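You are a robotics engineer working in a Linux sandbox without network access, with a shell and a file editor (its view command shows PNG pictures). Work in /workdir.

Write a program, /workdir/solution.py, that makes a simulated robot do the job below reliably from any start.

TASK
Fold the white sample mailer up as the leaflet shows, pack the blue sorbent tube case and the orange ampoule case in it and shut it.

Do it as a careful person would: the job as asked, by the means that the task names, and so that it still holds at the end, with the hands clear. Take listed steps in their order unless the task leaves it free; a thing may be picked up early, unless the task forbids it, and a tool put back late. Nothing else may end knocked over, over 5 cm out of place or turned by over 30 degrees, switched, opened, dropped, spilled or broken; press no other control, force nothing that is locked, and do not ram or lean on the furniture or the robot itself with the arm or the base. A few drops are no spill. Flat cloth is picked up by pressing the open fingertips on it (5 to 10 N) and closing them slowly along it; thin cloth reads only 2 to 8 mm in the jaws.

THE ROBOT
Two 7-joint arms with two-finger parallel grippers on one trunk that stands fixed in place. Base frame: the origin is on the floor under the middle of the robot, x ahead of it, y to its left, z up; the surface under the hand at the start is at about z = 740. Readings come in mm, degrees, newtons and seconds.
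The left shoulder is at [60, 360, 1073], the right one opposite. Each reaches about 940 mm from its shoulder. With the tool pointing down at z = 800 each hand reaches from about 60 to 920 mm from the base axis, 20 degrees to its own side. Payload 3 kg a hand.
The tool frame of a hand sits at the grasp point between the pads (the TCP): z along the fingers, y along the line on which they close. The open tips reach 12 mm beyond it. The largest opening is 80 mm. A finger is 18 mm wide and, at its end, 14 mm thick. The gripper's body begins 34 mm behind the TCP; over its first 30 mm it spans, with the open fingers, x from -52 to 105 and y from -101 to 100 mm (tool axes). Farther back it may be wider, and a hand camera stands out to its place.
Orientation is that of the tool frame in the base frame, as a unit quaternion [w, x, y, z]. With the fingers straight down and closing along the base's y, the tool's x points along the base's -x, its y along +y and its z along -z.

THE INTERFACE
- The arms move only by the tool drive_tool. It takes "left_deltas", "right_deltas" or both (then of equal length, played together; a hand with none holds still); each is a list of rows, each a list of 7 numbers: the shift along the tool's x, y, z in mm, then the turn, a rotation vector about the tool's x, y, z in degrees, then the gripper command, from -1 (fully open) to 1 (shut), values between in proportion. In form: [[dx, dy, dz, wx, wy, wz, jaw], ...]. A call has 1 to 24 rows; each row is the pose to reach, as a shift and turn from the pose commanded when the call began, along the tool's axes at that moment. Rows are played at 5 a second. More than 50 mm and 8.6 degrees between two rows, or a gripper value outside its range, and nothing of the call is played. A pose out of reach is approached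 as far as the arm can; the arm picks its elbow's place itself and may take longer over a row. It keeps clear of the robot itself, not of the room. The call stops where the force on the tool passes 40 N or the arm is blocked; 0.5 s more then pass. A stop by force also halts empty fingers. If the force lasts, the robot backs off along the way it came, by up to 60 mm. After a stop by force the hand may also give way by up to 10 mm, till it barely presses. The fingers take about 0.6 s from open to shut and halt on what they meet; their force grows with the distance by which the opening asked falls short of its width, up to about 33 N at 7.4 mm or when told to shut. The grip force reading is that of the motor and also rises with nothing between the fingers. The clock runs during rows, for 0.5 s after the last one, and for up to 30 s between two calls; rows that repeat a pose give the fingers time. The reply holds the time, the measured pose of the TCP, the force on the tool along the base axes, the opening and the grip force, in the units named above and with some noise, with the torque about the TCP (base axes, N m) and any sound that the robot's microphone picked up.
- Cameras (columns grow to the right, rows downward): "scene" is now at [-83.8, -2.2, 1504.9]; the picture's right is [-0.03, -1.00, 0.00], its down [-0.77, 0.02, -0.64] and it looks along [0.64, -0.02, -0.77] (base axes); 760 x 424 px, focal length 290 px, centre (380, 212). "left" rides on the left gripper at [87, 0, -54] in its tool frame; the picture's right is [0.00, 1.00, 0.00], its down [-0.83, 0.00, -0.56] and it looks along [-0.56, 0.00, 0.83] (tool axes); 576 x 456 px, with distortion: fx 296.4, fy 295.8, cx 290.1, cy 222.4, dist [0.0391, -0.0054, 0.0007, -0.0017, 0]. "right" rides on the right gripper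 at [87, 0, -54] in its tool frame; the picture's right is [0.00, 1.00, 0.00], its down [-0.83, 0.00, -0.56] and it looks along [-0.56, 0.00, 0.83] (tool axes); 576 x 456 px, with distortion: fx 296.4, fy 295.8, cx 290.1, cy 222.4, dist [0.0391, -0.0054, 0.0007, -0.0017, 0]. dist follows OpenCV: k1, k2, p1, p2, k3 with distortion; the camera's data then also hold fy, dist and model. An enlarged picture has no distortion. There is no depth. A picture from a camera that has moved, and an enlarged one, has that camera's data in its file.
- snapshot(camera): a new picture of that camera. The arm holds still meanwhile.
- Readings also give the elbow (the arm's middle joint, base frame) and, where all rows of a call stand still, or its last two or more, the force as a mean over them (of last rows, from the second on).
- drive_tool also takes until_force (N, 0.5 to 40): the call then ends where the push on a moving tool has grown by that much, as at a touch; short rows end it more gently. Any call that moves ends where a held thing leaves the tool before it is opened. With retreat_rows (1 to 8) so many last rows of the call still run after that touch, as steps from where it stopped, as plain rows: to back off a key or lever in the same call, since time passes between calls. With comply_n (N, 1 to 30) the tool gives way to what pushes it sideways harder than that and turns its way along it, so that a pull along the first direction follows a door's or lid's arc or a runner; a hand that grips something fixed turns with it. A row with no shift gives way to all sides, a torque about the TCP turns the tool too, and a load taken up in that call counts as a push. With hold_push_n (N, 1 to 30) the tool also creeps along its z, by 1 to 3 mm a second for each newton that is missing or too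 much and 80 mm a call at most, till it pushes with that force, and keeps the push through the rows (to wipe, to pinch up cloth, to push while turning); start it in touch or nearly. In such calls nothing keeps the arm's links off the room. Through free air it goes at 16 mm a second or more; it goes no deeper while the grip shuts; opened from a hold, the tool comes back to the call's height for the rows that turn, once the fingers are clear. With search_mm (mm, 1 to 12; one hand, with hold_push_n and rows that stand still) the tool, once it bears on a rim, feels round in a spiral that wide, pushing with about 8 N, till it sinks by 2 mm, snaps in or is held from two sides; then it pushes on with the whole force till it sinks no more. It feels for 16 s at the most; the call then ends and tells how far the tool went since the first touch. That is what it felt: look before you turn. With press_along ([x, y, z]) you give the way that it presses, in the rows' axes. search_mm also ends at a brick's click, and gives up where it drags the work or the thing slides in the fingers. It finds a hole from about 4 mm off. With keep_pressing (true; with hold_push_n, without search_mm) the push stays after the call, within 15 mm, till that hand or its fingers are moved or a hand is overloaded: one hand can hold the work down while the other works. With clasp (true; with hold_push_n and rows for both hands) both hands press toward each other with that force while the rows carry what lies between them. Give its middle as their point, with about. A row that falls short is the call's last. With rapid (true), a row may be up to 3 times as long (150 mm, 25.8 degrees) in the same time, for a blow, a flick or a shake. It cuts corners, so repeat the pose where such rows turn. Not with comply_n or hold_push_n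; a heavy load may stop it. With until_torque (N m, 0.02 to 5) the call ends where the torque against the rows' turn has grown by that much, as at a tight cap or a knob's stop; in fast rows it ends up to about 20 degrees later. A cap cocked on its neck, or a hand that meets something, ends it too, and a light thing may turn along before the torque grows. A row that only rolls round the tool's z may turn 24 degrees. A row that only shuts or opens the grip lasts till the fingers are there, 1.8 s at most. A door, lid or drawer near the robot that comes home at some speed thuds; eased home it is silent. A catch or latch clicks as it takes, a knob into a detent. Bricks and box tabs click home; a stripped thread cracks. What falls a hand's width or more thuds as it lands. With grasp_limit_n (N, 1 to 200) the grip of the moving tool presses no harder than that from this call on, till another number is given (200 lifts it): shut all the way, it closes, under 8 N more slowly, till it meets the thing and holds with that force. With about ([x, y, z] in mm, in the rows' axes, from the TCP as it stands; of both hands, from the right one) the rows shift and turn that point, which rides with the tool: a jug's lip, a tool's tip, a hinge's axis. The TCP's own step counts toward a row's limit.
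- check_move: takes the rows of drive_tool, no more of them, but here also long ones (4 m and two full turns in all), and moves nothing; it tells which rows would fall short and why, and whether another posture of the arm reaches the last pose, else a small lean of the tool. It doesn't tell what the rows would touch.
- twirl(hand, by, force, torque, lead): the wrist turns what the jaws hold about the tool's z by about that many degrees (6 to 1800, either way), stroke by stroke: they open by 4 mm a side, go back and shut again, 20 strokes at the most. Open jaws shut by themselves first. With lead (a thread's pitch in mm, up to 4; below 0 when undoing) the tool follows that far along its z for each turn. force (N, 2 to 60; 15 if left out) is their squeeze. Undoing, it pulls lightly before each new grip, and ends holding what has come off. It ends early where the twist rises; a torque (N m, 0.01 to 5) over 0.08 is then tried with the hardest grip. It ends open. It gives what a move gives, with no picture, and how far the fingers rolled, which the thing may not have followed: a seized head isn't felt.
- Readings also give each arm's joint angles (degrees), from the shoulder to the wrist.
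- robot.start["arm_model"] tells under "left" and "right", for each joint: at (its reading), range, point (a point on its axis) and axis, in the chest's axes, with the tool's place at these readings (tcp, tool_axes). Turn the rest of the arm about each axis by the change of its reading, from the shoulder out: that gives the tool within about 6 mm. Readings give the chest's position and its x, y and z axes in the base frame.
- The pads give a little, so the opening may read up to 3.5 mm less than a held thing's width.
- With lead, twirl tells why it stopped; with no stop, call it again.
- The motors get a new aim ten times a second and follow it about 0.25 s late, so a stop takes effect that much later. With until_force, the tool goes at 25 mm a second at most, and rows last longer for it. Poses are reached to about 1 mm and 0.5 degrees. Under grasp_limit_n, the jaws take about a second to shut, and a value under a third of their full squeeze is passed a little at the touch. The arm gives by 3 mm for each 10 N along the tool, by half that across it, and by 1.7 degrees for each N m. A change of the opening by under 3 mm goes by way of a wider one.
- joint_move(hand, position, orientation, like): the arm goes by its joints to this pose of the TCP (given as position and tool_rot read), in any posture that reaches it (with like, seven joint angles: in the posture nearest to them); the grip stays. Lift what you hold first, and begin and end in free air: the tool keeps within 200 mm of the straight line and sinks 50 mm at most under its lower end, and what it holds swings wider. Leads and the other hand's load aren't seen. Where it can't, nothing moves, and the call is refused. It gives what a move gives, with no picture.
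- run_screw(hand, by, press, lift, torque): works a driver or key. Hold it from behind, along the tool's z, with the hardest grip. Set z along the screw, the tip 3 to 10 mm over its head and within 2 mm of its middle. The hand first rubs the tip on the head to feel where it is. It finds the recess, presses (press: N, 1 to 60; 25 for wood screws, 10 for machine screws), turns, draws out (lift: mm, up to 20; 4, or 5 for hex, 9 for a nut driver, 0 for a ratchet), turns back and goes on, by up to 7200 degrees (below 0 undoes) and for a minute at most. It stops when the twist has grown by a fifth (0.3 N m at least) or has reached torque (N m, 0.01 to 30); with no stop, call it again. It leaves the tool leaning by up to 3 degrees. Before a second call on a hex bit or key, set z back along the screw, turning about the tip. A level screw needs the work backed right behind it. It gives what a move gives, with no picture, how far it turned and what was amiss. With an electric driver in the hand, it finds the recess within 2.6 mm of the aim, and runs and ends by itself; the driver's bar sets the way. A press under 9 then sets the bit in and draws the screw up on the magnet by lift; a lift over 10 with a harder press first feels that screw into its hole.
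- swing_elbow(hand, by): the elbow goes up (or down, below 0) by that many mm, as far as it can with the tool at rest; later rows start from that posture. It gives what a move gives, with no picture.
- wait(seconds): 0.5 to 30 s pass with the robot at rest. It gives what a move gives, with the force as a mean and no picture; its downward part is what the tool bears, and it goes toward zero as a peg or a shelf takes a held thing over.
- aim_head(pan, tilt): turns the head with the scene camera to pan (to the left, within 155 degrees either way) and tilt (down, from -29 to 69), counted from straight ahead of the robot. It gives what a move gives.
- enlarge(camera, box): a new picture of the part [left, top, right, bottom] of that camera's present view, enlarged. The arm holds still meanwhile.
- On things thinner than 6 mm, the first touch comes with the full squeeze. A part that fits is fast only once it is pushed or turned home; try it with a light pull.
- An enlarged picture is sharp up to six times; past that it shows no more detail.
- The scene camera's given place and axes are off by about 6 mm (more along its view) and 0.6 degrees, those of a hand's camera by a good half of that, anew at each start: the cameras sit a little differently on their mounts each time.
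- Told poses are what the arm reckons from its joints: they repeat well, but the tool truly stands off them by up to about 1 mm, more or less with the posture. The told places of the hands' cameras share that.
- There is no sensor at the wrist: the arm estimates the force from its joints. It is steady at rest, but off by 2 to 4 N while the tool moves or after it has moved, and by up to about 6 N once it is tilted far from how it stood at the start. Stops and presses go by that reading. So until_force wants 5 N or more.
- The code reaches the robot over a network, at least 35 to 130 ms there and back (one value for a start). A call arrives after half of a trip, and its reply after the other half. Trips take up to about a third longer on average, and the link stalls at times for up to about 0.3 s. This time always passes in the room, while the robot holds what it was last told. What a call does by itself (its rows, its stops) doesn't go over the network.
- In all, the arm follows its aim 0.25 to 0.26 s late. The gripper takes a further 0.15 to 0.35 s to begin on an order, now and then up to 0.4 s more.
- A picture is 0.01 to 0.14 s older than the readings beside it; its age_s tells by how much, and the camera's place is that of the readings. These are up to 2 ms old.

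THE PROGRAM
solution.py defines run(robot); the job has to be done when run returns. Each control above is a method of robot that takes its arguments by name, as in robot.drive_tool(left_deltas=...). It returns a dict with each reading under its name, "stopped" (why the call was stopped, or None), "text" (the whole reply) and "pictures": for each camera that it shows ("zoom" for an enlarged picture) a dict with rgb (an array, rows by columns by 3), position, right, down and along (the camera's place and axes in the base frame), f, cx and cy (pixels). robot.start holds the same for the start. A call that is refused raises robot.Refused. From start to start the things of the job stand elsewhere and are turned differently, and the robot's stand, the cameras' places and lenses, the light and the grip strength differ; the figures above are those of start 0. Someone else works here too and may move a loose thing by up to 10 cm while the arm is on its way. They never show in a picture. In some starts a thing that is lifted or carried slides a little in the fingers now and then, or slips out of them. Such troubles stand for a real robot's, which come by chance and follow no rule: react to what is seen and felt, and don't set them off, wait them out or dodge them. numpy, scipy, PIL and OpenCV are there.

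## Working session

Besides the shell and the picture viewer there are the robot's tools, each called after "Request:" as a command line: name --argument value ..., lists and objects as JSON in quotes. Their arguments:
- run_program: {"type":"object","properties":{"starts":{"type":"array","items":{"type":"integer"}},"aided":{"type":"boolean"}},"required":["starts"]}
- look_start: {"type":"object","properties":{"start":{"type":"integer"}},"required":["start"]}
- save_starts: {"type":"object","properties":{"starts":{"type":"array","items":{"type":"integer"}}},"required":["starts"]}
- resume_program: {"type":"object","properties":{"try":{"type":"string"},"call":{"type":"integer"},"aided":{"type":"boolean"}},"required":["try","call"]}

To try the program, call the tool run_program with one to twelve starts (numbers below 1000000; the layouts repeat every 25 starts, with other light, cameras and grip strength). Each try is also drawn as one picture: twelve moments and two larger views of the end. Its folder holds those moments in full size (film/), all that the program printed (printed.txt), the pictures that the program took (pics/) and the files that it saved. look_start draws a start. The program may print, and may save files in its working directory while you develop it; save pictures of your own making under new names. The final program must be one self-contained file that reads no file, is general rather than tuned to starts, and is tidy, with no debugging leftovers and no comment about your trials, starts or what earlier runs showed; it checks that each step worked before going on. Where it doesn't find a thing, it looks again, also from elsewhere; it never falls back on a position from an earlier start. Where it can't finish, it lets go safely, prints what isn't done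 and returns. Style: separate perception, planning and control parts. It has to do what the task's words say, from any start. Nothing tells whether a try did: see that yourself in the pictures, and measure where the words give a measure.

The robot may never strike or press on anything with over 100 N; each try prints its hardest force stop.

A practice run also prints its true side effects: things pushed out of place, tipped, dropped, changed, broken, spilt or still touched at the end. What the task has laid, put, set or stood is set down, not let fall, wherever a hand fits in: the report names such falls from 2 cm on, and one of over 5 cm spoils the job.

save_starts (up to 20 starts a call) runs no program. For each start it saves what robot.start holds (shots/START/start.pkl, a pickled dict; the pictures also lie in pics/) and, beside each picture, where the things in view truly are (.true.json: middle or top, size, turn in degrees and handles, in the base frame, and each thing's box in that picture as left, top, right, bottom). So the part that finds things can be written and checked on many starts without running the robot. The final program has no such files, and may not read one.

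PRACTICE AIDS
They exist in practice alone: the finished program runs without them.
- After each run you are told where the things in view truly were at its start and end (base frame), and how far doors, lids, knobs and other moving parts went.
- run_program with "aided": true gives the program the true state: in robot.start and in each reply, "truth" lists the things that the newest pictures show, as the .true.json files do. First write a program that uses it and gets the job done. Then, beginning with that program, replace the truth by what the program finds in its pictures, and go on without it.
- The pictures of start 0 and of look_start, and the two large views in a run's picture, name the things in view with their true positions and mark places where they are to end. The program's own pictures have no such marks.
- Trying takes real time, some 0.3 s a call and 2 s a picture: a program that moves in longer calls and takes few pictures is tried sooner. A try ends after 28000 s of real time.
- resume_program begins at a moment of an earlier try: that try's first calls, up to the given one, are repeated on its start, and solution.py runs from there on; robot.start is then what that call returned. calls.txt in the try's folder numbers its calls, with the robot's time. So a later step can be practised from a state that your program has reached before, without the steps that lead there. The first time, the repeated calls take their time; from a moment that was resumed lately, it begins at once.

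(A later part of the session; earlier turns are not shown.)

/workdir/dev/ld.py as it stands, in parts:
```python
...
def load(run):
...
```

```bash
cd /workdir && tail -32 runs/051_start57/notes.txt | grep -v mailer | cut -c1-130; python3 - <<'E'
exec(open('/workdir/dev/ld.py').read())
D=load('051_start57'); last=None
for s in D['shots']:
    c=[(t['name'][:4],t['centre'],t['yaw']) for k,t in s['truth'].items() if 'blue' in k]
    if c and c!=last: print(s['n'],s['camera'],s['tag'],c); last=c
E
python3 dev/sh.py 051_start57:352 051_start57:354 051_start57:369 051_start57:371
```

```text
[304] glance moved [-0.  -0.1  0.1] err [-0.4  1.4  0.1] agree [0.79, 0.0]
[308] glance moved [-0.9  0.4 -0.1] err [-0.6  1.7 -0. ] agree [0.65, 0.0]
[323] change 1.00
[323] t=673 right wing ok  F7 rw=97
[327] glance moved [-0.1 -0.   0.1] err [-0.6  1.6 -0.1] agree [0.79, 0.0]
[331] glance moved [-0.9  0.4 -0.1] err [-0.7  2.  -0.2] agree [0.62, 0.0]
[347] change 1.00
[347] t=732 tuck flap ok  F8 
[352] case blue [853.6  96.3  79.1] err [ 1.7 -0.1] 0.1
[354] below blue [852.5  98.2  79.1] err [ 0.1 -1.5] 0.1
[356] > stopped in row 2 (left hand): the force on the tool changed by as much as was asked; the commanded pose now li
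[366] t=756 blue case no  F4 B=84 L=-64 lt=88 T=64
[371] case blue [826.  107.5  79.4] err [1.5 0.2] -0.6
[375] below blue [824.2 109.7  79.4] err [-0.4 -1.8] -0.6
[377] > stopped in row 2 (left hand): the force on the tool changed by as much as was asked; the commanded pose now li
[387] t=781 blue case no  F3 B=84 L=-64 lt=88 T=64
[392] case blue [825.9 107.5  79.4] err [1.5 0.2] -0.6
[394] below blue [824.2 109.6  79.4] err [-0.3 -1.9] -0.6
[396] > stopped in row 2 (left hand): the force on the tool changed by as much as was asked; the commanded pose now li
[406] t=805 blue case no  F4 B=84 L=-64 lt=88 T=64
[411] case blue [825.9 107.5  79.4] err [1.5 0.2] -0.6
[413] below blue [824.  109.6  79.4] err [-0.3 -2.1] -0.6
[415] > stopped in row 2 (left hand): the force on the tool changed by as much as was asked; the commanded pose now li
[425] t=829 blue case no  F5 B=84 L=-64 lt=88 T=64
4 scene  [('blue', [854.0, 98.0, 752.0], -101.0)]
367 scene blue case [('blue', [826.0, 109.0, 752.0], -100.0)]
051_start57:352 352 blue case agree at truth [0.0, 0.0] {'lid': -1, 'tuck': 1}
051_start57:354 354 blue case agree at truth [0.0, 0.0] {'back': 84, 'lid': -64, 'tuck': 64}
051_start57:369 369 blue case agree at truth [0.42, 0.15] {'back': 84, 'lid': -64, 'tuck': 64}
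051_start57:371 371 blue case agree at truth [0.0, 0.0] {'back': 84, 'lid': -64, 'tuck': 64}
```

View /workdir/v.png

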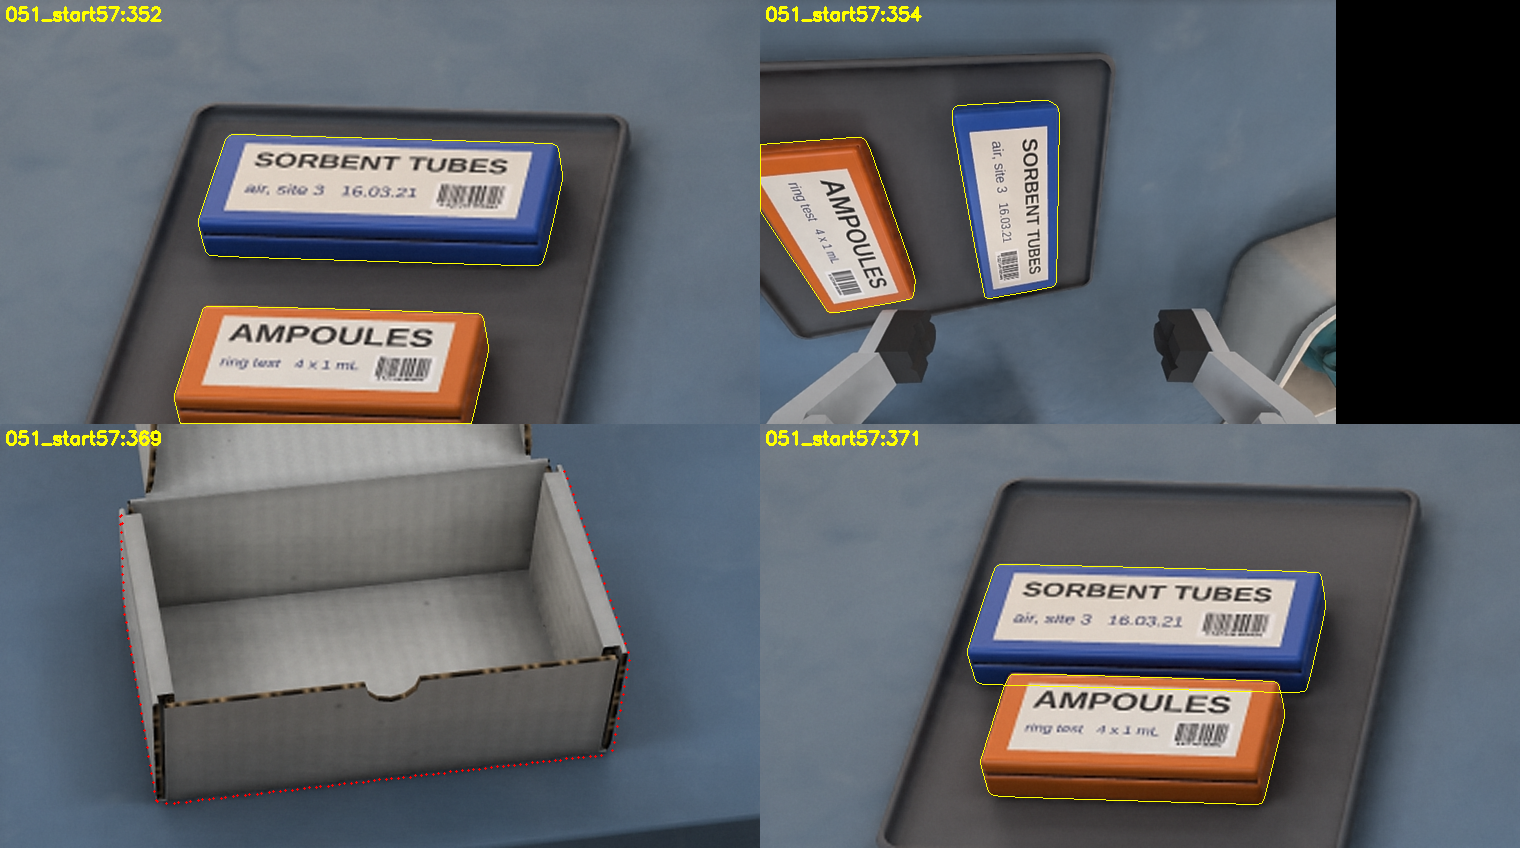

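```bash
cd /workdir && ls src dev && wc -l src/* && cat mk.sh && cat src/a_base.py src/b_model.py
```

```text
dev:
arm.py
bm.py
c1.py
c2.py
c3.py
c4.py
ca.py
cl.py
dry.py
dry2.py
dry_from.py
e1.py
ears.py
ev.py
geo.py
gl.py
lay.py
ld.py
lg.py
lib.py
opt1.py
opt2.py
p1.py
pe.py
pl.py
res.pkl
sh.py
sm.py
t1.py
t2.py
t3.py
tm.py
top.py
tops.py

src:
a_base.py
b_eyes.py
b_model.py
b_see.py
b_table.py
c_hands.py
d_moves.py
e_plan.py
f_steps.py
g_job.py
h_run.py
x_dev.py
x_e1.py
x_e2.py
x_e3.py
x_lib.py
  122 src/a_base.py
   96 src/b_eyes.py
   63 src/b_model.py
  196 src/b_see.py
   51 src/b_table.py
  155 src/c_hands.py
  457 src/d_moves.py
  141 src/e_plan.py
   33 src/f_steps.py
   93 src/g_job.py
   12 src/h_run.py
    6 src/x_dev.py
   32 src/x_e1.py
   17 src/x_e2.py
   15 src/x_e3.py
   64 src/x_lib.py
 1553 total
#!/bin/bash
cd /workdir/src; cat a_base.py b_model.py b_see.py b_table.py b_eyes.py c_hands.py d_moves.py e_plan.py f_steps.py g_job.py ${2-x_lib.py} ${1:-x_dev.py} > ../solution.py; python3 -c "import ast;ast.parse(open('/workdir/solution.py').read())"
import re
from contextlib import suppress
from functools import cached_property

import numpy as np
import cv2
from scipy import ndimage
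from scipy.optimize import least_squares
from scipy.spatial.transform import Rotation

HANDS = ('left', 'right')
SIDE = {'left': -1, 'right': 1}
X, Y, Z = np.eye(3)
DOWN = np.diag([-1.0, 1.0, -1.0])
TABLE, TRAY = 740.0, 744.0
CASES, CASE_HEIGHT = {'blue': (112.0, 46.0), 'orange': (90.0, 44.0)}, 16.0
SHOULDER = {'left': np.array([60.0, 360.0, 1073.0]), 'right': np.array([60.0, -360.0, 1073.0])}
HAND_LENGTH = 207.0
TIP = 8.9


class Trouble(Exception):
    """A step could not be done."""


def vec(*parts):
    return np.array(parts, float)


def sind(angle):
    return np.sin(np.radians(angle))


def cosd(angle):
    return np.cos(np.radians(angle))


def wrap(angle, middle=0.0):
    return (angle - middle + 180.0) % 360.0 - 180.0 + middle


def turn(axis, angle):
    return cv2.Rodrigues(np.asarray(axis, float) * np.radians(angle))[0]


def unit(vectors):
    return vectors / np.linalg.norm(vectors, axis=-1, keepdims=True)


def other(hand):
    return 'left' if hand == 'right' else 'right'


def attitude(heading, lean=0.0, roll=0.0):
    """Fingers down, camera toward `heading`; lean tips the wrist toward the camera, roll toward +y."""
    return turn(Z, heading - 180.0) @ DOWN @ turn(Y, -lean) @ turn(X, roll)


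def sided(hand, heading, lean=0.0, roll=0.0):
    """An attitude given for the right hand, mirrored for the left."""
    return attitude(heading, lean, roll) if hand == 'right' else attitude(180 - heading, lean, -roll)


class Frame:
    """A frame that lies on the table: origin (x, y, z), turned by yaw."""

    def __init__(self, x, y, yaw, z=TABLE):
        self.o, self.yaw, self.R = vec(x, y, z), float(yaw), turn(Z, yaw)

    def world(self, p):
        return self.o + np.asarray(p, float) @ self.R.T

    def local(self, p):
        return (np.asarray(p, float) - self.o) @ self.R

    def moved(self, u=0.0, v=0.0, z=0.0, yaw=0.0):
        o = self.world((u, v, z))
        return Frame(o[0], o[1], self.yaw + yaw, o[2])

    def toward(self, goal, part):
        o = self.o + (goal.o - self.o) * part
        return Frame(o[0], o[1], self.yaw + wrap(goal.yaw - self.yaw) * part, o[2])

    def place(self):
        return vec(*self.o[:2], self.yaw)

    def pose(self, point, R, gap, spot=(0.0, 0.0, 12.0)):
        """The pose that brings `spot` of the tool to `point`, with attitude R in this frame."""
        R = self.R @ R
        return Pose(self.world(point) - R @ np.asarray(spot, float), R, gap)


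class Pose:
    """Where a hand is: TCP, orientation and finger gap."""

    def __init__(self, p, R, gap):
        self.p, self.R, self.gap = np.asarray(p, float), R, float(gap)

    def shifted(self, by):
        return Pose(self.p + by, self.R, self.gap)

    def raised_to(self, height):
        return self.shifted(Z * max(0.0, height - self.p[2]))

    def backed(self, distance):
        return self.shifted(-distance * self.R[:, 2])

    def swung(self, pivot, axis, angle):
        R = turn(axis, angle)
        return Pose(pivot + R @ (self.p - pivot), R @ self.R, self.gap)

    def opened(self, gap):
        return Pose(self.p, self.R, gap)

    def points(self):
        """Corners of the fingers, the gripper's body, its camera and the wrist."""
        half = self.gap / 2
        corners = [(9, half, 12), (9, half + 14, 12), (10, half + 26, -20), (20, 0, -34), (20, 50, -34), (20, 102, -34),
                   (20, 102, -145), (35, 35, -160)]
        points = [(x * i, y * k, z) for x, y, z in corners for i in (-1, 1) for k in (-1, 1)]
        points += [(x, y, z) for x, z in ((-52, -44), (-52, -83), (112, -49), (112, -82)) for y in (-16, 16)]
        return self.p + np.array(points) @ self.R.T


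# ---------------------------------------------------------------- the mailer
# Its frame: origin under the middle of the floor panel, u along the front wall, v toward the lid.

CARD = 2.8


def oblong(u0, u1, v0, v1):
    return [(u0, v0), (u1, v0), (u1, v1), (u0, v1)]


def cut_pattern():
    """For each panel: the panel it hangs on, a point of its crease, the way it points and its outline."""
    ear = [(90, 110.5), (115, 109), (139.5, 95), (139.5, 61), (135.5, 57), (90, 57)]
    wing = [(82.3, 115), (100, 122), (118, 137), (132, 159), (132, 193), (82.3, 210)]
    inner = [(159.2, -51.7), (216, -48.5), (216, 48.5), (159.2, 51.7)]
    tuck = [(77.5, 217.7), (77.5, 250), (71, 263), (56, 269.5)]
    panels = {'floor': (None, (0, 0), (1, 0), oblong(-93.2, 93.2, -54, 54)),
              'front': ('floor', (0, -54), (0, -1), oblong(-90, 90, -112.5, -54)),
              'back': ('floor', (0, 54), (0, 1), oblong(-90, 90, 54, 113)),
              'lid': ('back', (0, 113), (0, 1), oblong(-82.3, 82.3, 113, 217.7)),
              'tuck': ('lid', (0, 217.7), (0, 1), tuck + [(-u, v) for u, v in tuck[::-1]])}
    for hand, side in SIDE.items():
        for name, parent, u, outline, way in (
                ('front ear', 'front', 90, ear, -1), ('back ear', 'back', 90, ear, 1), ('wing', 'lid', 82.3, wing, 1),
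                ('outer', 'floor', 93.2, oblong(93.2, 152.3, -55.5, 55.5), 1),
                ('top', f'{hand} outer', 152.3, oblong(152.3, 159.2, -51.7, 51.7), 1),
                ('inner', f'{hand} top', 159.2, inner, 1)):
            panels[f'{hand} {name}'] = (parent, (side * u, 0), (side, 0), np.array(outline) * (side, way))
    return panels


PANELS = cut_pattern()


class Shape:
    """The mailer with some of its creases bent; angles in degrees, by the panels' names."""

    def __init__(self, angles=None):
        self.angles = dict(angles or {})
        self.corners, self.normal, placed, rims = {}, {}, {None: (np.eye(3), np.zeros(3))}, []
        for name, (parent, crease, way, outline) in PANELS.items():
            (R, t), crease = placed[parent], vec(*crease, CARD / 2)
            bend = turn(np.cross(vec(*way, 0), Z), self.angles.get(name, 0.0))
            R, t = placed[name] = R @ bend, t + R @ (crease - bend @ crease)
            flat = np.c_[outline, np.full(len(outline), CARD / 2)]
            self.corners[name], self.normal[name] = flat @ R.T + t, R[:, 2]
            for a, b in zip(flat, np.roll(flat, -1, 0)):
                count, along = int(np.linalg.norm(b - a) / 5.0) + 1, unit(b - a)
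                outward = np.cross(along, Z) * np.sign(np.cross(along, Z) @ (a - flat.mean(0)))
                rims += [(R @ (a + (b - a) * (k + 0.5) / count) + t, R @ outward, R[:, 2]) for k in range(count)]
        self.rim, self.rim_outward, self.rim_normal = np.array(rims).transpose(1, 0, 2)

    def bent(self, angles):
        return Shape({**self.angles, **angles})

    @cached_property
    def steady(self):
        """Which points of the rim keep their place when the springy creases give a little."""
        locked = ('outer', 'top', 'inner', 'front')
        sprung = self.bent({name: angle + 6 for name, angle in self.angles.items() if not name.endswith(locked)})
        return np.linalg.norm(sprung.rim - self.rim, axis=1) < 1.0
```

```bash
cd /workdir && cat src/b_see.py
```

```text
# ---------------------------------------------------------------- perception

def sample(image, pixels):
    return ndimage.map_coordinates(image, np.moveaxis(pixels[..., ::-1], -1, 0), order=1)


def lattice(*lines):
    return np.stack(np.meshgrid(*lines, indexing='ij'), -1).reshape(-1, len(lines)).astype(float)


class Camera:
    """What is learnt about a camera: how it sits on its mount (mm, degrees) and how it shows card and table."""

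    def __init__(self):
        self.offset, self.card, self.table = np.zeros(6), None, None

    def learn_colours(self, colours):
        colours = colours[colours.min(1) > 0]
        hue = np.log(colours[:, 2] / colours[:, 0])
        bright = colours[:, 0] >= np.percentile(colours[:, 0], 88)
        self.card = np.median(colours[bright], 0)
        self.table = np.median(colours[hue > np.median(hue[bright]) + 0.15], 0)


class Picture:
    """An undistorted picture, and the rays from its camera."""

    def __init__(self, picture, camera):
        self.picture, self.camera = picture, camera
        self.rgb = cv2.GaussianBlur(np.asarray(picture['rgb'], np.float32), (0, 0), 0.9) + 4.0

    def stance(self, offset=None):
        offset = self.camera.offset if offset is None else offset
        axes = np.array([self.picture[name] for name in ('right', 'down', 'along')], float).T
        return self.picture['position'] + axes @ offset[:3], axes @ turn(offset[3:], 1.0)

    def pixels(self, points, offset=None):
        eye, axes = self.stance(offset)
        seen = (points - eye) @ axes
        return seen[..., :2] / np.maximum(seen[..., 2:], 1.0) * self.picture['f'] + (self.picture['cx'], self.picture['cy'])

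    def ground(self, pixels, height):
        eye, axes = self.stance()
        rays = np.c_[(pixels - vec(self.picture['cx'], self.picture['cy'])) / self.picture['f'], np.ones(len(pixels))] @ axes.T
        return eye + rays * ((height - eye[2]) / rays[:, 2:])

    def region(self, *solids):
        """The part of the picture that some convex solids take up."""
        mask = np.zeros(self.rgb.shape[:2], np.uint8)
        for corners in solids:
            cv2.fillConvexPoly(mask, cv2.convexHull(np.int32(self.pixels(corners) * 16)), 1, shift=4)
        return np.float32(mask)

    def patches(self, colour):
        """The convex outlines of the strongly blue or orange patches."""
        red, green, blue = np.moveaxis(self.rgb, -1, 0)
        if colour == 'blue':
            mask = (blue > 1.25 * red) & (blue + red - 2 * green > 0.13 * blue + 6)
        else:
            mask = (red > 1.8 * blue) & (red > 1.38 * green)
        mask = cv2.morphologyEx(np.uint8(mask), cv2.MORPH_CLOSE, np.ones((5, 5), np.uint8))
        hulls = [cv2.convexHull(outline) for outline in cv2.findContours(mask, cv2.RETR_EXTERNAL, cv2.CHAIN_APPROX_SIMPLE)[0]]
        return [hull[:, 0] for hull in sorted(hulls, key=cv2.contourArea, reverse=True) if cv2.contourArea(hull) > 40]


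class View(Picture):
    """A picture of the mailer, sorted into table and card by its hue."""

    def __init__(self, picture, camera):
        super().__init__(picture, camera)
        if camera.card is None:
            spots = self.pixels(lattice(range(480, 900, 6), range(-450, 50, 6), [TABLE]))
            camera.learn_colours(np.stack([sample(self.rgb[..., k], spots) for k in range(3)], -1))
        red, _, blue = np.moveaxis(self.rgb / camera.card, -1, 0)
        table_red, _, table_blue = camera.table / camera.card
        self.hue = np.log(blue / red) / np.log(table_blue / table_red)
        self.tint = (blue - red) / (table_blue - table_red)
        self.table = np.float32((self.hue > 0.5) & (self.hue < 1.9) & (blue > 0.35 * table_blue) & (red < 1.7 * table_red))
        self.card = np.float32((np.abs(self.hue) < 0.5) & (red > 0.22))
        self.bare = np.maximum(self.table, (self.hue > 0.25) & (self.hue < 1.0) & (blue > 0.9 * table_blue))

    def cover(self, shape, box):
        return self.region(*[box.world(np.vstack([corners + face * shape.normal[name] for face in (-CARD / 2, CARD / 2)]))
                             for name, corners in shape.corners.items()])

    def outline(self, shape, box, steady=True):
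        """Points on the mailer's silhouette, with their outward normals in the picture."""
        chosen = shape.steady | (not steady)
        rim, thick = shape.rim[chosen], shape.rim_normal[chosen] * CARD / 2
        at, cover = self.pixels(box.world(rim)), self.cover(shape, box)
        along = self.pixels(box.world(rim + np.cross(shape.rim_outward[chosen], thick))) - at
        across = unit(along[:, ::-1] * (1, -1))
        thick = thick * np.sign(np.sum((self.pixels(box.world(rim + thick)) - at) * across, 1, keepdims=True))
        points, normals = np.vstack([rim + thick, rim - thick]), np.vstack([across, -across])
        at = self.pixels(box.world(points))
        free = sum(sample(cover, at + normals * step) for step in (2.5, 5, 8)) < 0.3
        free &= sample(cover, at - normals * 4) > 0.9
        return points[free], normals[free]

    def edges(self, shape, box, span):
        """Where the steady ones are met as a step from card to table, at most `span` pixels from where expected."""
        points, normals = self.outline(shape, box)
        at, steps = self.pixels(box.world(points)), np.arange(-span, span + 0.1, 0.5)

        def profile(image, ahead):
            return sample(image, at[:, None] + normals[:, None] * (steps + ahead)[:, None])
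        rise = np.maximum(np.maximum(profile(self.tint, 1), 0) - np.maximum(profile(self.tint, -1), 0), 0)
        rise *= (profile(self.hue, -3.5) < 0.5) & (profile(self.table, 4) > 0.5)
        weight = rise ** 2 * (np.abs(steps - steps[rise.argmax(1), None]) <= 1.5)
        found = rise.max(1) > 0.2
        shift = (weight @ steps)[found] / weight.sum(1)[found]
        return points[found], normals[found], at[found] + normals[found] * shift[:, None]

    def agreement(self, shape, box):
        """The shares of the steady outline that are seen in place, and that have bare table inside them."""
        points, normals = self.outline(shape, box)
        holes = sample(self.table, self.pixels(box.world(points)) - 4 * normals) > 0.5
        return len(self.edges(shape, box, 1.0)[0]) / max(1, len(points)), holes.sum() / max(1, len(points))

    def change(self, before, after, box, spots):
        """Of the table's spots that only one of two shapes hides, the share that speaks for the second."""
        pixels = self.pixels(spots)
        old, new = self.cover(before, box), self.cover(after, box)
        telling = sample(ndimage.minimum_filter(np.abs(new - old), 7), pixels) > 0.9
        right = (sample(self.bare, pixels) > 0.5) != (sample(new, pixels) > 0.5)
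        return right[telling].mean() if telling.sum() > 20 else 1.0


def search_mailer(view, shape, guess, shift, swing):
    """The place within `shift` mm and `swing` degrees of a guess at which card and table match the picture best."""
    rim, normals = view.outline(shape, guess, steady=False)
    eye, axes = view.stance()
    outward = unit(normals @ axes[:, :2].T) @ guess.R
    points = np.vstack([rim[::3] + outward[::3] * depth for depth in (-20, -6, 6, 14)])
    weights = np.repeat([1, 1, -1, -1], len(rim[::3]))
    image = cv2.GaussianBlur(view.card - view.table, (0, 0), 2.0)
    for step, angle in ((12.0, 5.0), (4.0, 1.5), (1.0, 0.5)):
        line = np.arange(-np.ceil(shift / step), np.ceil(shift / step) + 1) * step
        places, best = guess.o + lattice(line, line, [0.0]), []
        for yaw in guess.yaw + np.arange(-np.ceil(swing / angle), np.ceil(swing / angle) + 1) * angle:
            scores = sample(image, view.pixels(places[:, None] + points @ turn(Z, yaw).T)) @ weights
            best.append((scores.max(), *places[scores.argmax(), :2], yaw))
        guess, shift, swing = Frame(*max(best)[1:]), step, angle
    return guess


def fit_mailer(view, shape, box):
    """Draws a near guess onto the edges in the picture."""
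    for span in (6.0, 3.0, 2.0):
        points, normals, met = view.edges(shape, box, span)

        def misses(change):
            return np.r_[np.sum((view.pixels(box.moved(*change[:2], 0, change[2]).world(points)) - met) * normals, 1),
                         change * (0.2, 0.2, 0.4)]
        change = least_squares(misses, np.zeros(3), loss='cauchy', f_scale=0.7).x
        box = box.moved(*change[:2], 0, change[2])
    return box


def match_mailer(view, shape, guess, shift, swing):
    """A fit from the guess, unless one from a search round it is clearly better; with its agreement."""
    near, far = [(place, *view.agreement(shape, place)) for place in (
        fit_mailer(view, shape, guess), fit_mailer(view, shape, search_mailer(view, shape, guess, shift, swing)))]
    return far if far[1] - 5 * far[2] > near[1] - 5 * near[2] + 0.04 else near


def fit_cameras(views, guess):
    """Finds where the flat blank lies, and how the scene camera (first view) and the hand's sit on their mounts."""
    flat, spread = Shape(), np.r_[6.0, 6.0, 14.0, [0.6] * 3, 3.5, 3.5, 7.0, [0.35] * 3]
    places = [fit_mailer(view, flat, search_mailer(view, flat, guess, 36, 6)) for view in views]
    state = np.r_[places[-1].place(), np.zeros(12)]
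    for span in (5.0, 4.0, 2.5):
        matches = [view.edges(flat, place, span) for view, place in zip(views, places)]

        def misses(state):
            place, offsets = Frame(*state[:3]), [state[3:9]] + [state[9:]] * (len(views) - 1)
            return np.concatenate([np.sum((view.pixels(place.world(points), offset) - met) * normals, 1)
                                   for view, (points, normals, met), offset in zip(views, matches, offsets)]
                                  + [state[3:] / spread])
        state = least_squares(misses, state, loss='soft_l1', f_scale=1.0).x
        places, views[0].camera.offset, views[1].camera.offset = [Frame(*state[:3])] * len(views), state[3:9], state[9:]
    return places[0]


def fit_case(picture, colour):
    """A case's place. Its outline cast on the planes of its foot and of its top overlaps in its footprint."""
    for outline in picture.patches(colour):
        foot, top = (np.float32(picture.ground(outline, TRAY + height)[:, :2]) for height in (0.0, CASE_HEIGHT))
        area, footprint = cv2.intersectConvexConvex(foot, top)
        if area > 0:
            middle, (length, width), yaw = cv2.minAreaRect(footprint)
            if np.abs(vec(max(length, width), min(length, width)) - CASES[colour]).max() < 8 and area > 0.8 * length * width:
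                return Frame(*middle, yaw + 90 * (width > length), TRAY)
    return None
```

```bash
cd /workdir && cat src/b_table.py src/b_eyes.py src/c_hands.py
```

```text
class Bench:
    """A map of the table: how far each spot is from the tray, from taller things and inside the table's edge."""
    CELL, CORNER = 5.0, vec(150, -950)

    def __init__(self):
        x, y = np.mgrid[:220, :330] * self.CELL + self.CORNER[:, None, None]
        self.spots = np.stack([x, y, np.full_like(x, TABLE)], -1)
        self.things = np.zeros(x.shape, bool)
        self.top, self.maps = None, {}

    def update(self, view, shape, box, cases):
        pixels = view.pixels(self.spots)
        bare = ndimage.binary_opening(sample(view.bare, pixels) > 0.5, iterations=2)
        covered = sample(ndimage.maximum_filter(view.cover(shape, box), 11), pixels) > 0.5
        if self.top is None:
            self.top = self._table_top(bare)
        self.things = np.where(covered, self.things, ~bare & ndimage.binary_erosion(self.top, iterations=8))
        self.measure(cases)

    @staticmethod
    def _table_top(bare):
        rows, columns = bare[bare.sum(1) > 80], bare[:, bare.sum(0) > 30]
        front, right, left = (int(np.median(part.argmax(1))) for part in (columns.T, rows, rows[:, ::-1]))
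        top = np.zeros_like(bare)
        top[front:, right:top.shape[1] - left] = True
        return top

    def measure(self, cases):
        things = ndimage.binary_opening(self.things, iterations=2)
        tray = np.zeros_like(things)
        for case in cases:
            tray |= np.linalg.norm(self.spots - case.o, axis=-1) < 125
        self.maps = {'tray': self._depth(~(things & tray)), 'tall': self._depth(~(things & ~tray)),
                     'edge': self._depth(self.top) - 15.0}

    def _depth(self, region):
        region = region.copy()
        region[0, 0] = False
        return self.CELL * (ndimage.distance_transform_edt(region) - ndimage.distance_transform_edt(~region))

    def free_spots(self):
        return self.spots[self.top & ~ndimage.binary_dilation(self.things, iterations=2)]

    def room(self, kind, points, places):
        """The least room that points of the mailer's frame have, for each of its places (x, y, yaw)."""
        turned = np.exp(1j * np.radians(places[..., 2:])) * (points[:, 0] + 1j * points[:, 1])
        cells = [np.clip(np.rint((places[..., k, None] + part - self.CORNER[k]) / self.CELL), 0, size - 1).astype(int)
                 for k, (part, size) in enumerate(zip((turned.real, turned.imag), self.top.shape))]
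        return self.maps[kind][cells[0], cells[1]].min(-1)


class Eyes:
    """Takes the pictures and reads the places of the things from them."""

    def __init__(self, robot, hands):
        self.robot, self.hands = robot, hands
        self.cameras, self.whole = {}, None

    def enlarge(self, camera, box=(0, 0, 576, 456), kind=View):
        return kind(self.robot.enlarge(camera=camera, box=[int(side) for side in box])['pictures']['zoom'], self.cameras[camera])

    def zoom(self, points, margin=0.0):
        pixels = self.whole.pixels(np.vstack([points + corner for corner in lattice([-margin, margin], [-margin, margin], [0])]))
        last = np.array(self.whole.rgb.shape[1::-1]) - 1
        return self.enlarge('scene', [*np.clip(pixels.min(0), 0, last - 20), *np.clip(pixels.max(0) + 1, 20, last)])

    def overview(self):
        return self.zoom(lattice([280, 1100], [-680, 420], [TABLE]))

    def close_up(self, box, *shapes, margin=40.0):
        return self.zoom(box.world(np.vstack([shape.rim for shape in shapes])), margin)

    def find_blank(self):
        """Finds the flat blank, if need be with the head turned otherwise, and learns about the cameras from it."""
        for pan, tilt in ((-8, 48), (-14, 44), (-2, 52), (-8, 48)):
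            self.cameras = {name: Camera() for name in ('scene', *HANDS)}
            self.robot.aim_head(pan=pan, tilt=tilt)
            self.whole = Picture(self.robot.snapshot(camera='scene')['pictures']['scene'], self.cameras['scene'])
            with suppress(Trouble):
                return self.calibrate(search_mailer(self.overview(), Shape(), Frame(620, -200, 0), 260, 180))
        raise Trouble('the flat mailer was not found')

    def calibrate(self, box):
        """Compares the scene camera's view of the blank with three from the right hand."""
        def place(view):
            return fit_mailer(view, flat, search_mailer(view, flat, box, 36, 6))
        flat, views = Shape(), []
        box = self.mailer(flat, box)
        for heading in (150, 235, 320):
            above = box.world((0, 50, 250)) + 60 * vec(cosd(heading), sind(heading), 0)
            self.hands.travel('right', Pose(above, attitude(heading, -12), 80), 950)
            self.hands.wait(0.5)
            views.append(self.enlarge('right'))
        self.hands.rest()
        views.insert(0, self.close_up(box, flat))
        places = [place(view) for view in views]
        found, self.cameras['scene'].offset, self.cameras['right'].offset = fit_cameras(views, places)
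        if np.linalg.norm(places[0].o - box.o) > 2.5 or min(view.agreement(flat, found)[0] for view in views) < 0.25:
            raise Trouble('the views of the blank do not agree')
        return found

    def mailer(self, shape, box):
        """The mailer's place, with the hands out of the way; looked for farther off if it is not where expected."""
        for shift, swing in ((16, 6), (130, 35), (260, 180)):
            found, seen, holes = match_mailer(self.close_up(box, shape, margin=shift + 24), shape, box, shift, swing)
            if shift > 16:
                found, seen, holes = match_mailer(self.close_up(found, shape), shape, found, 16, 6)
            if seen > 0.2 and holes < 0.06:
                return found
        raise Trouble('the mailer is not seen in the shape that it should have')

    def glance(self, shape, box):
        """The mailer's place with a hand over it; unchanged if too much of it is hidden."""
        found, seen, holes = match_mailer(self.close_up(box, shape), shape, box, 16, 6)
        if holes > 0.06:
            raise Trouble('the mailer is not where it was')
        return found if seen > 0.15 else box

    def case(self, colour, view):
        """A case on the table, from its patch in an overview, or else from the left hand's camera."""
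        for outline in view.patches(colour):
            spots = view.ground(outline, TRAY)
            label = np.average(view.card, weights=view.region(spots) + 1e-9)
            if 40 < np.ptp(spots, axis=0).max() < 170 and label > 0.08:
                found = fit_case(self.zoom(spots, 60), colour)
                if found:
                    return found
        for x, y in ((600, 180), (740, 150), (600, -20)):
            self.hands.travel('left', Pose((x, y, 1000), attitude(120, -20), 80), 1000)
            found = self.case_below(colour)
            if found:
                self.hands.rest()
                return found
        raise Trouble(f'the {colour} case was not found')

    def case_below(self, colour):
        return fit_case(self.enlarge('left', kind=Picture), colour)

    def packed(self, colour, box, level):
        """Whether a case is seen to lie in the box, on the given level."""
        view = self.zoom(box.world(lattice([-90, 90], [-54, 54], [0, 60])), 20)
        for outline in view.patches(colour)[:1]:
            top = box.local(view.ground(outline, TABLE + level + CASE_HEIGHT))[:, :2]
            return (np.abs(top) < (92, 58)).all() and np.ptp(top[:, 0]) > 0.7 * CASES[colour][0]
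        return False


# ---------------------------------------------------------------- control: the arms

REST = {'left': Pose((430, 330, 1040), DOWN, 80), 'right': Pose((430, -480, 1040), DOWN, 80)}
ELBOW_UP = [0, -25, 0, 150, 0, 55, 0]


def between(start, end, step, swing):
    """Rows on the straight way from one pose to another."""
    spin = Rotation.from_matrix(start.R.T @ end.R).as_rotvec()
    count = int(max(1, np.ceil(np.linalg.norm(end.p - start.p) / step),
                    np.ceil(np.degrees(np.linalg.norm(spin)) / swing)))
    return [Pose(start.p + (end.p - start.p) * k / count,
                 start.R @ Rotation.from_rotvec(spin * k / count).as_matrix(), end.gap)
            for k in range(1, count + 1)]


def wrist_angles(hand, pose):
    """Heading, lean and roll, with the heading counted within the range of the wrist."""
    heading, lean, roll = Rotation.from_matrix(pose.R @ DOWN).as_euler('ZYX', degrees=True)
    reach = pose.p - HAND_LENGTH * pose.R[:, 2] - SHOULDER[hand]
    middle = 180.0 + np.degrees(np.arctan2(reach[1], reach[0])) + 45.0 * SIDE[hand]
    return vec(wrap(heading + 180.0, middle), -lean, -roll)


def route(hand, start, goal, height):
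    """Up to `height`, across and down to `goal`, turning the way that the wrist allows."""
    high, over = start.raised_to(height), goal.raised_to(height)
    first, last = wrist_angles(hand, high), wrist_angles(hand, over)
    knots = [(high.p, first), (over.p, last)]
    if np.linalg.norm(over.p - high.p) > 200:
        knots[1:1] = [(high.p + (over.p - high.p) * part, (first + (last - first) * spin) * X)
                      for part, spin in ((0.2, 0.1), (0.8, 0.9))]
    across = []
    for (p0, a0), (p1, a1) in zip(knots, knots[1:]):
        count = int(max(1, np.ceil(np.linalg.norm(p1 - p0) / 45.0), np.ceil(np.linalg.norm(a1 - a0) / 7.5)))
        across += [Pose(p0 + (p1 - p0) * k / count, attitude(*(a0 + (a1 - a0) * k / count)), goal.gap)
                   for k in range(1, count + 1)]
    return [high, *across, goal]


class Hands:
    """Drives the arms through lists of poses and keeps track of what was commanded."""

    def __init__(self, robot):
        self.robot, self.reply, self.clicks = robot, robot.start, 0
        self.at = {hand: self.measured(hand) for hand in HANDS}

    def measured(self, hand):
        w, x, y, z = self.reply[hand + '_tool_rot']
        return Pose(self.reply[hand + '_position'], Rotation.from_quat([x, y, z, w]).as_matrix(),
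                    min(80.0, self.reply[hand + '_finger_gap']))

    def lag(self, hand):
        """How far something holds the hand back from where it was sent."""
        return self.at[hand].p - self.measured(hand).p

    def _note(self, reply):
        self.reply = reply
        self.clicks += sum(line.count('click') for line in reply['text'].splitlines() if 'heard' in line)

    def _trust_reading(self, hand):
        self.at[hand] = self.measured(hand).opened(self.at[hand].gap)

    def _play(self, hand, rows, **options):
        """One call of drive_tool; returns why it ended early, if it did."""
        start = self.at[hand]
        deltas = [[float(value) for value in (*(start.R.T @ (row.p - start.p)),
                                              *Rotation.from_matrix(start.R.T @ row.R).as_rotvec(degrees=True),
                                              np.clip(1.0 - row.gap / 40.0, -1.0, 1.0))] for row in rows]
        self._note(self.robot.drive_tool(**{hand + '_deltas': deltas}, **options))
        self.at[hand] = rows[-1]
        why = self.reply['stopped'] or ''.join(re.findall('out of reach.*', self.reply['text']))
        for each in HANDS:
            if why and (each == hand or 'passed its limit' in why):
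                self._trust_reading(each)
        return why

    def _rows(self, hand, poses, step, swing):
        return [row for start, end in zip([self.at[hand], *poses], poses) for row in between(start, end, step, swing)]

    def move(self, hand, *poses, step=45.0, swing=8.0, carrying=False, **options):
        """Goes on after a row that falls a little short, and after card that was not being carried leaves the fingers."""
        rows = self._rows(hand, poses, step, swing)
        while rows:
            part, rows = rows[:24], rows[24:]
            why = self._play(hand, part, **options)
            if why:
                short = re.search(r'short by ([\d.]+) mm and ([\d.]+) degrees', why)
                slight = short and float(short[1]) < 10 and float(short[2]) < 6
                if not (slight or ('held thing left' in why and not carrying)):
                    raise Trouble(f'the {hand} arm was stopped ({why[:90]})')
                rows = self._rows(hand, part[int(re.search(r'row (\d+)', why)[1]):] + rows, step, swing)

    def lower(self, hand, pose):
        """A descent that should touch nothing."""
        self.move(hand, pose, step=15, until_force=14)

    def press(self, hand, pose):
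        self.move(hand, pose, step=2)

    def lift(self, hand, height):
        self.move(hand, self.at[hand].shifted(Z * height), step=min(15, height / 3))

    def grip(self, hand, gap):
        self.move(hand, *[self.at[hand].opened(gap)] * 4)

    def holds(self, hand, least, most):
        return least < self.measured(hand).gap < most

    def expect(self, hand, least, most, what):
        if not self.holds(hand, least, most):
            raise Trouble(f'{what} is not in the fingers')

    def expect_click(self, before):
        if self.clicks == before:
            raise Trouble('the tabs did not click home')

    def wait(self, seconds):
        self._note(self.robot.wait(seconds=seconds))

    def travel(self, hand, goal, height, carrying=False):
        """Ends in free air, where a lag shows that the command has been lost track of."""
        self.move(hand, *route(hand, self.at[hand], goal, height), carrying=carrying)
        if np.linalg.norm(self.lag(hand)) > 2.0:
            self.wait(0.5)
        if np.linalg.norm(self.lag(hand)) > 2.0:
            self._trust_reading(hand)
            self.move(hand, goal, carrying=carrying)

    def _highest_first(self):
        return sorted(HANDS, key=lambda hand: -self.at[hand].p[2])

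    def rest(self):
        for hand in self._highest_first():
            if np.linalg.norm(self.at[hand].p - REST[hand].p) > 5:
                self.travel(hand, REST[hand], 1010)
            if abs(self.reply[hand + '_joint angles'][2]) > 12:
                with suppress(self.robot.Refused):
                    self._note(self.robot.joint_move(hand=hand, position=REST[hand].p.tolist(),
                                                     orientation=[0, 0, 1, 0], like=ELBOW_UP))

    def withdraw(self):
        """Lets go of the card and takes both hands away, each on the first way that is free."""
        for hand in self._highest_first():
            if self.at[hand].p[2] < 1000:
                with suppress(Trouble):
                    self.grip(hand, max(30.0, self.at[hand].gap))
                    self.move(hand, self.at[hand].backed(30), step=8)
        for _ in range(3):
            for hand in self._highest_first():
                with suppress(Trouble):
                    self.travel(hand, REST[hand], 1010)
        self.rest()
```

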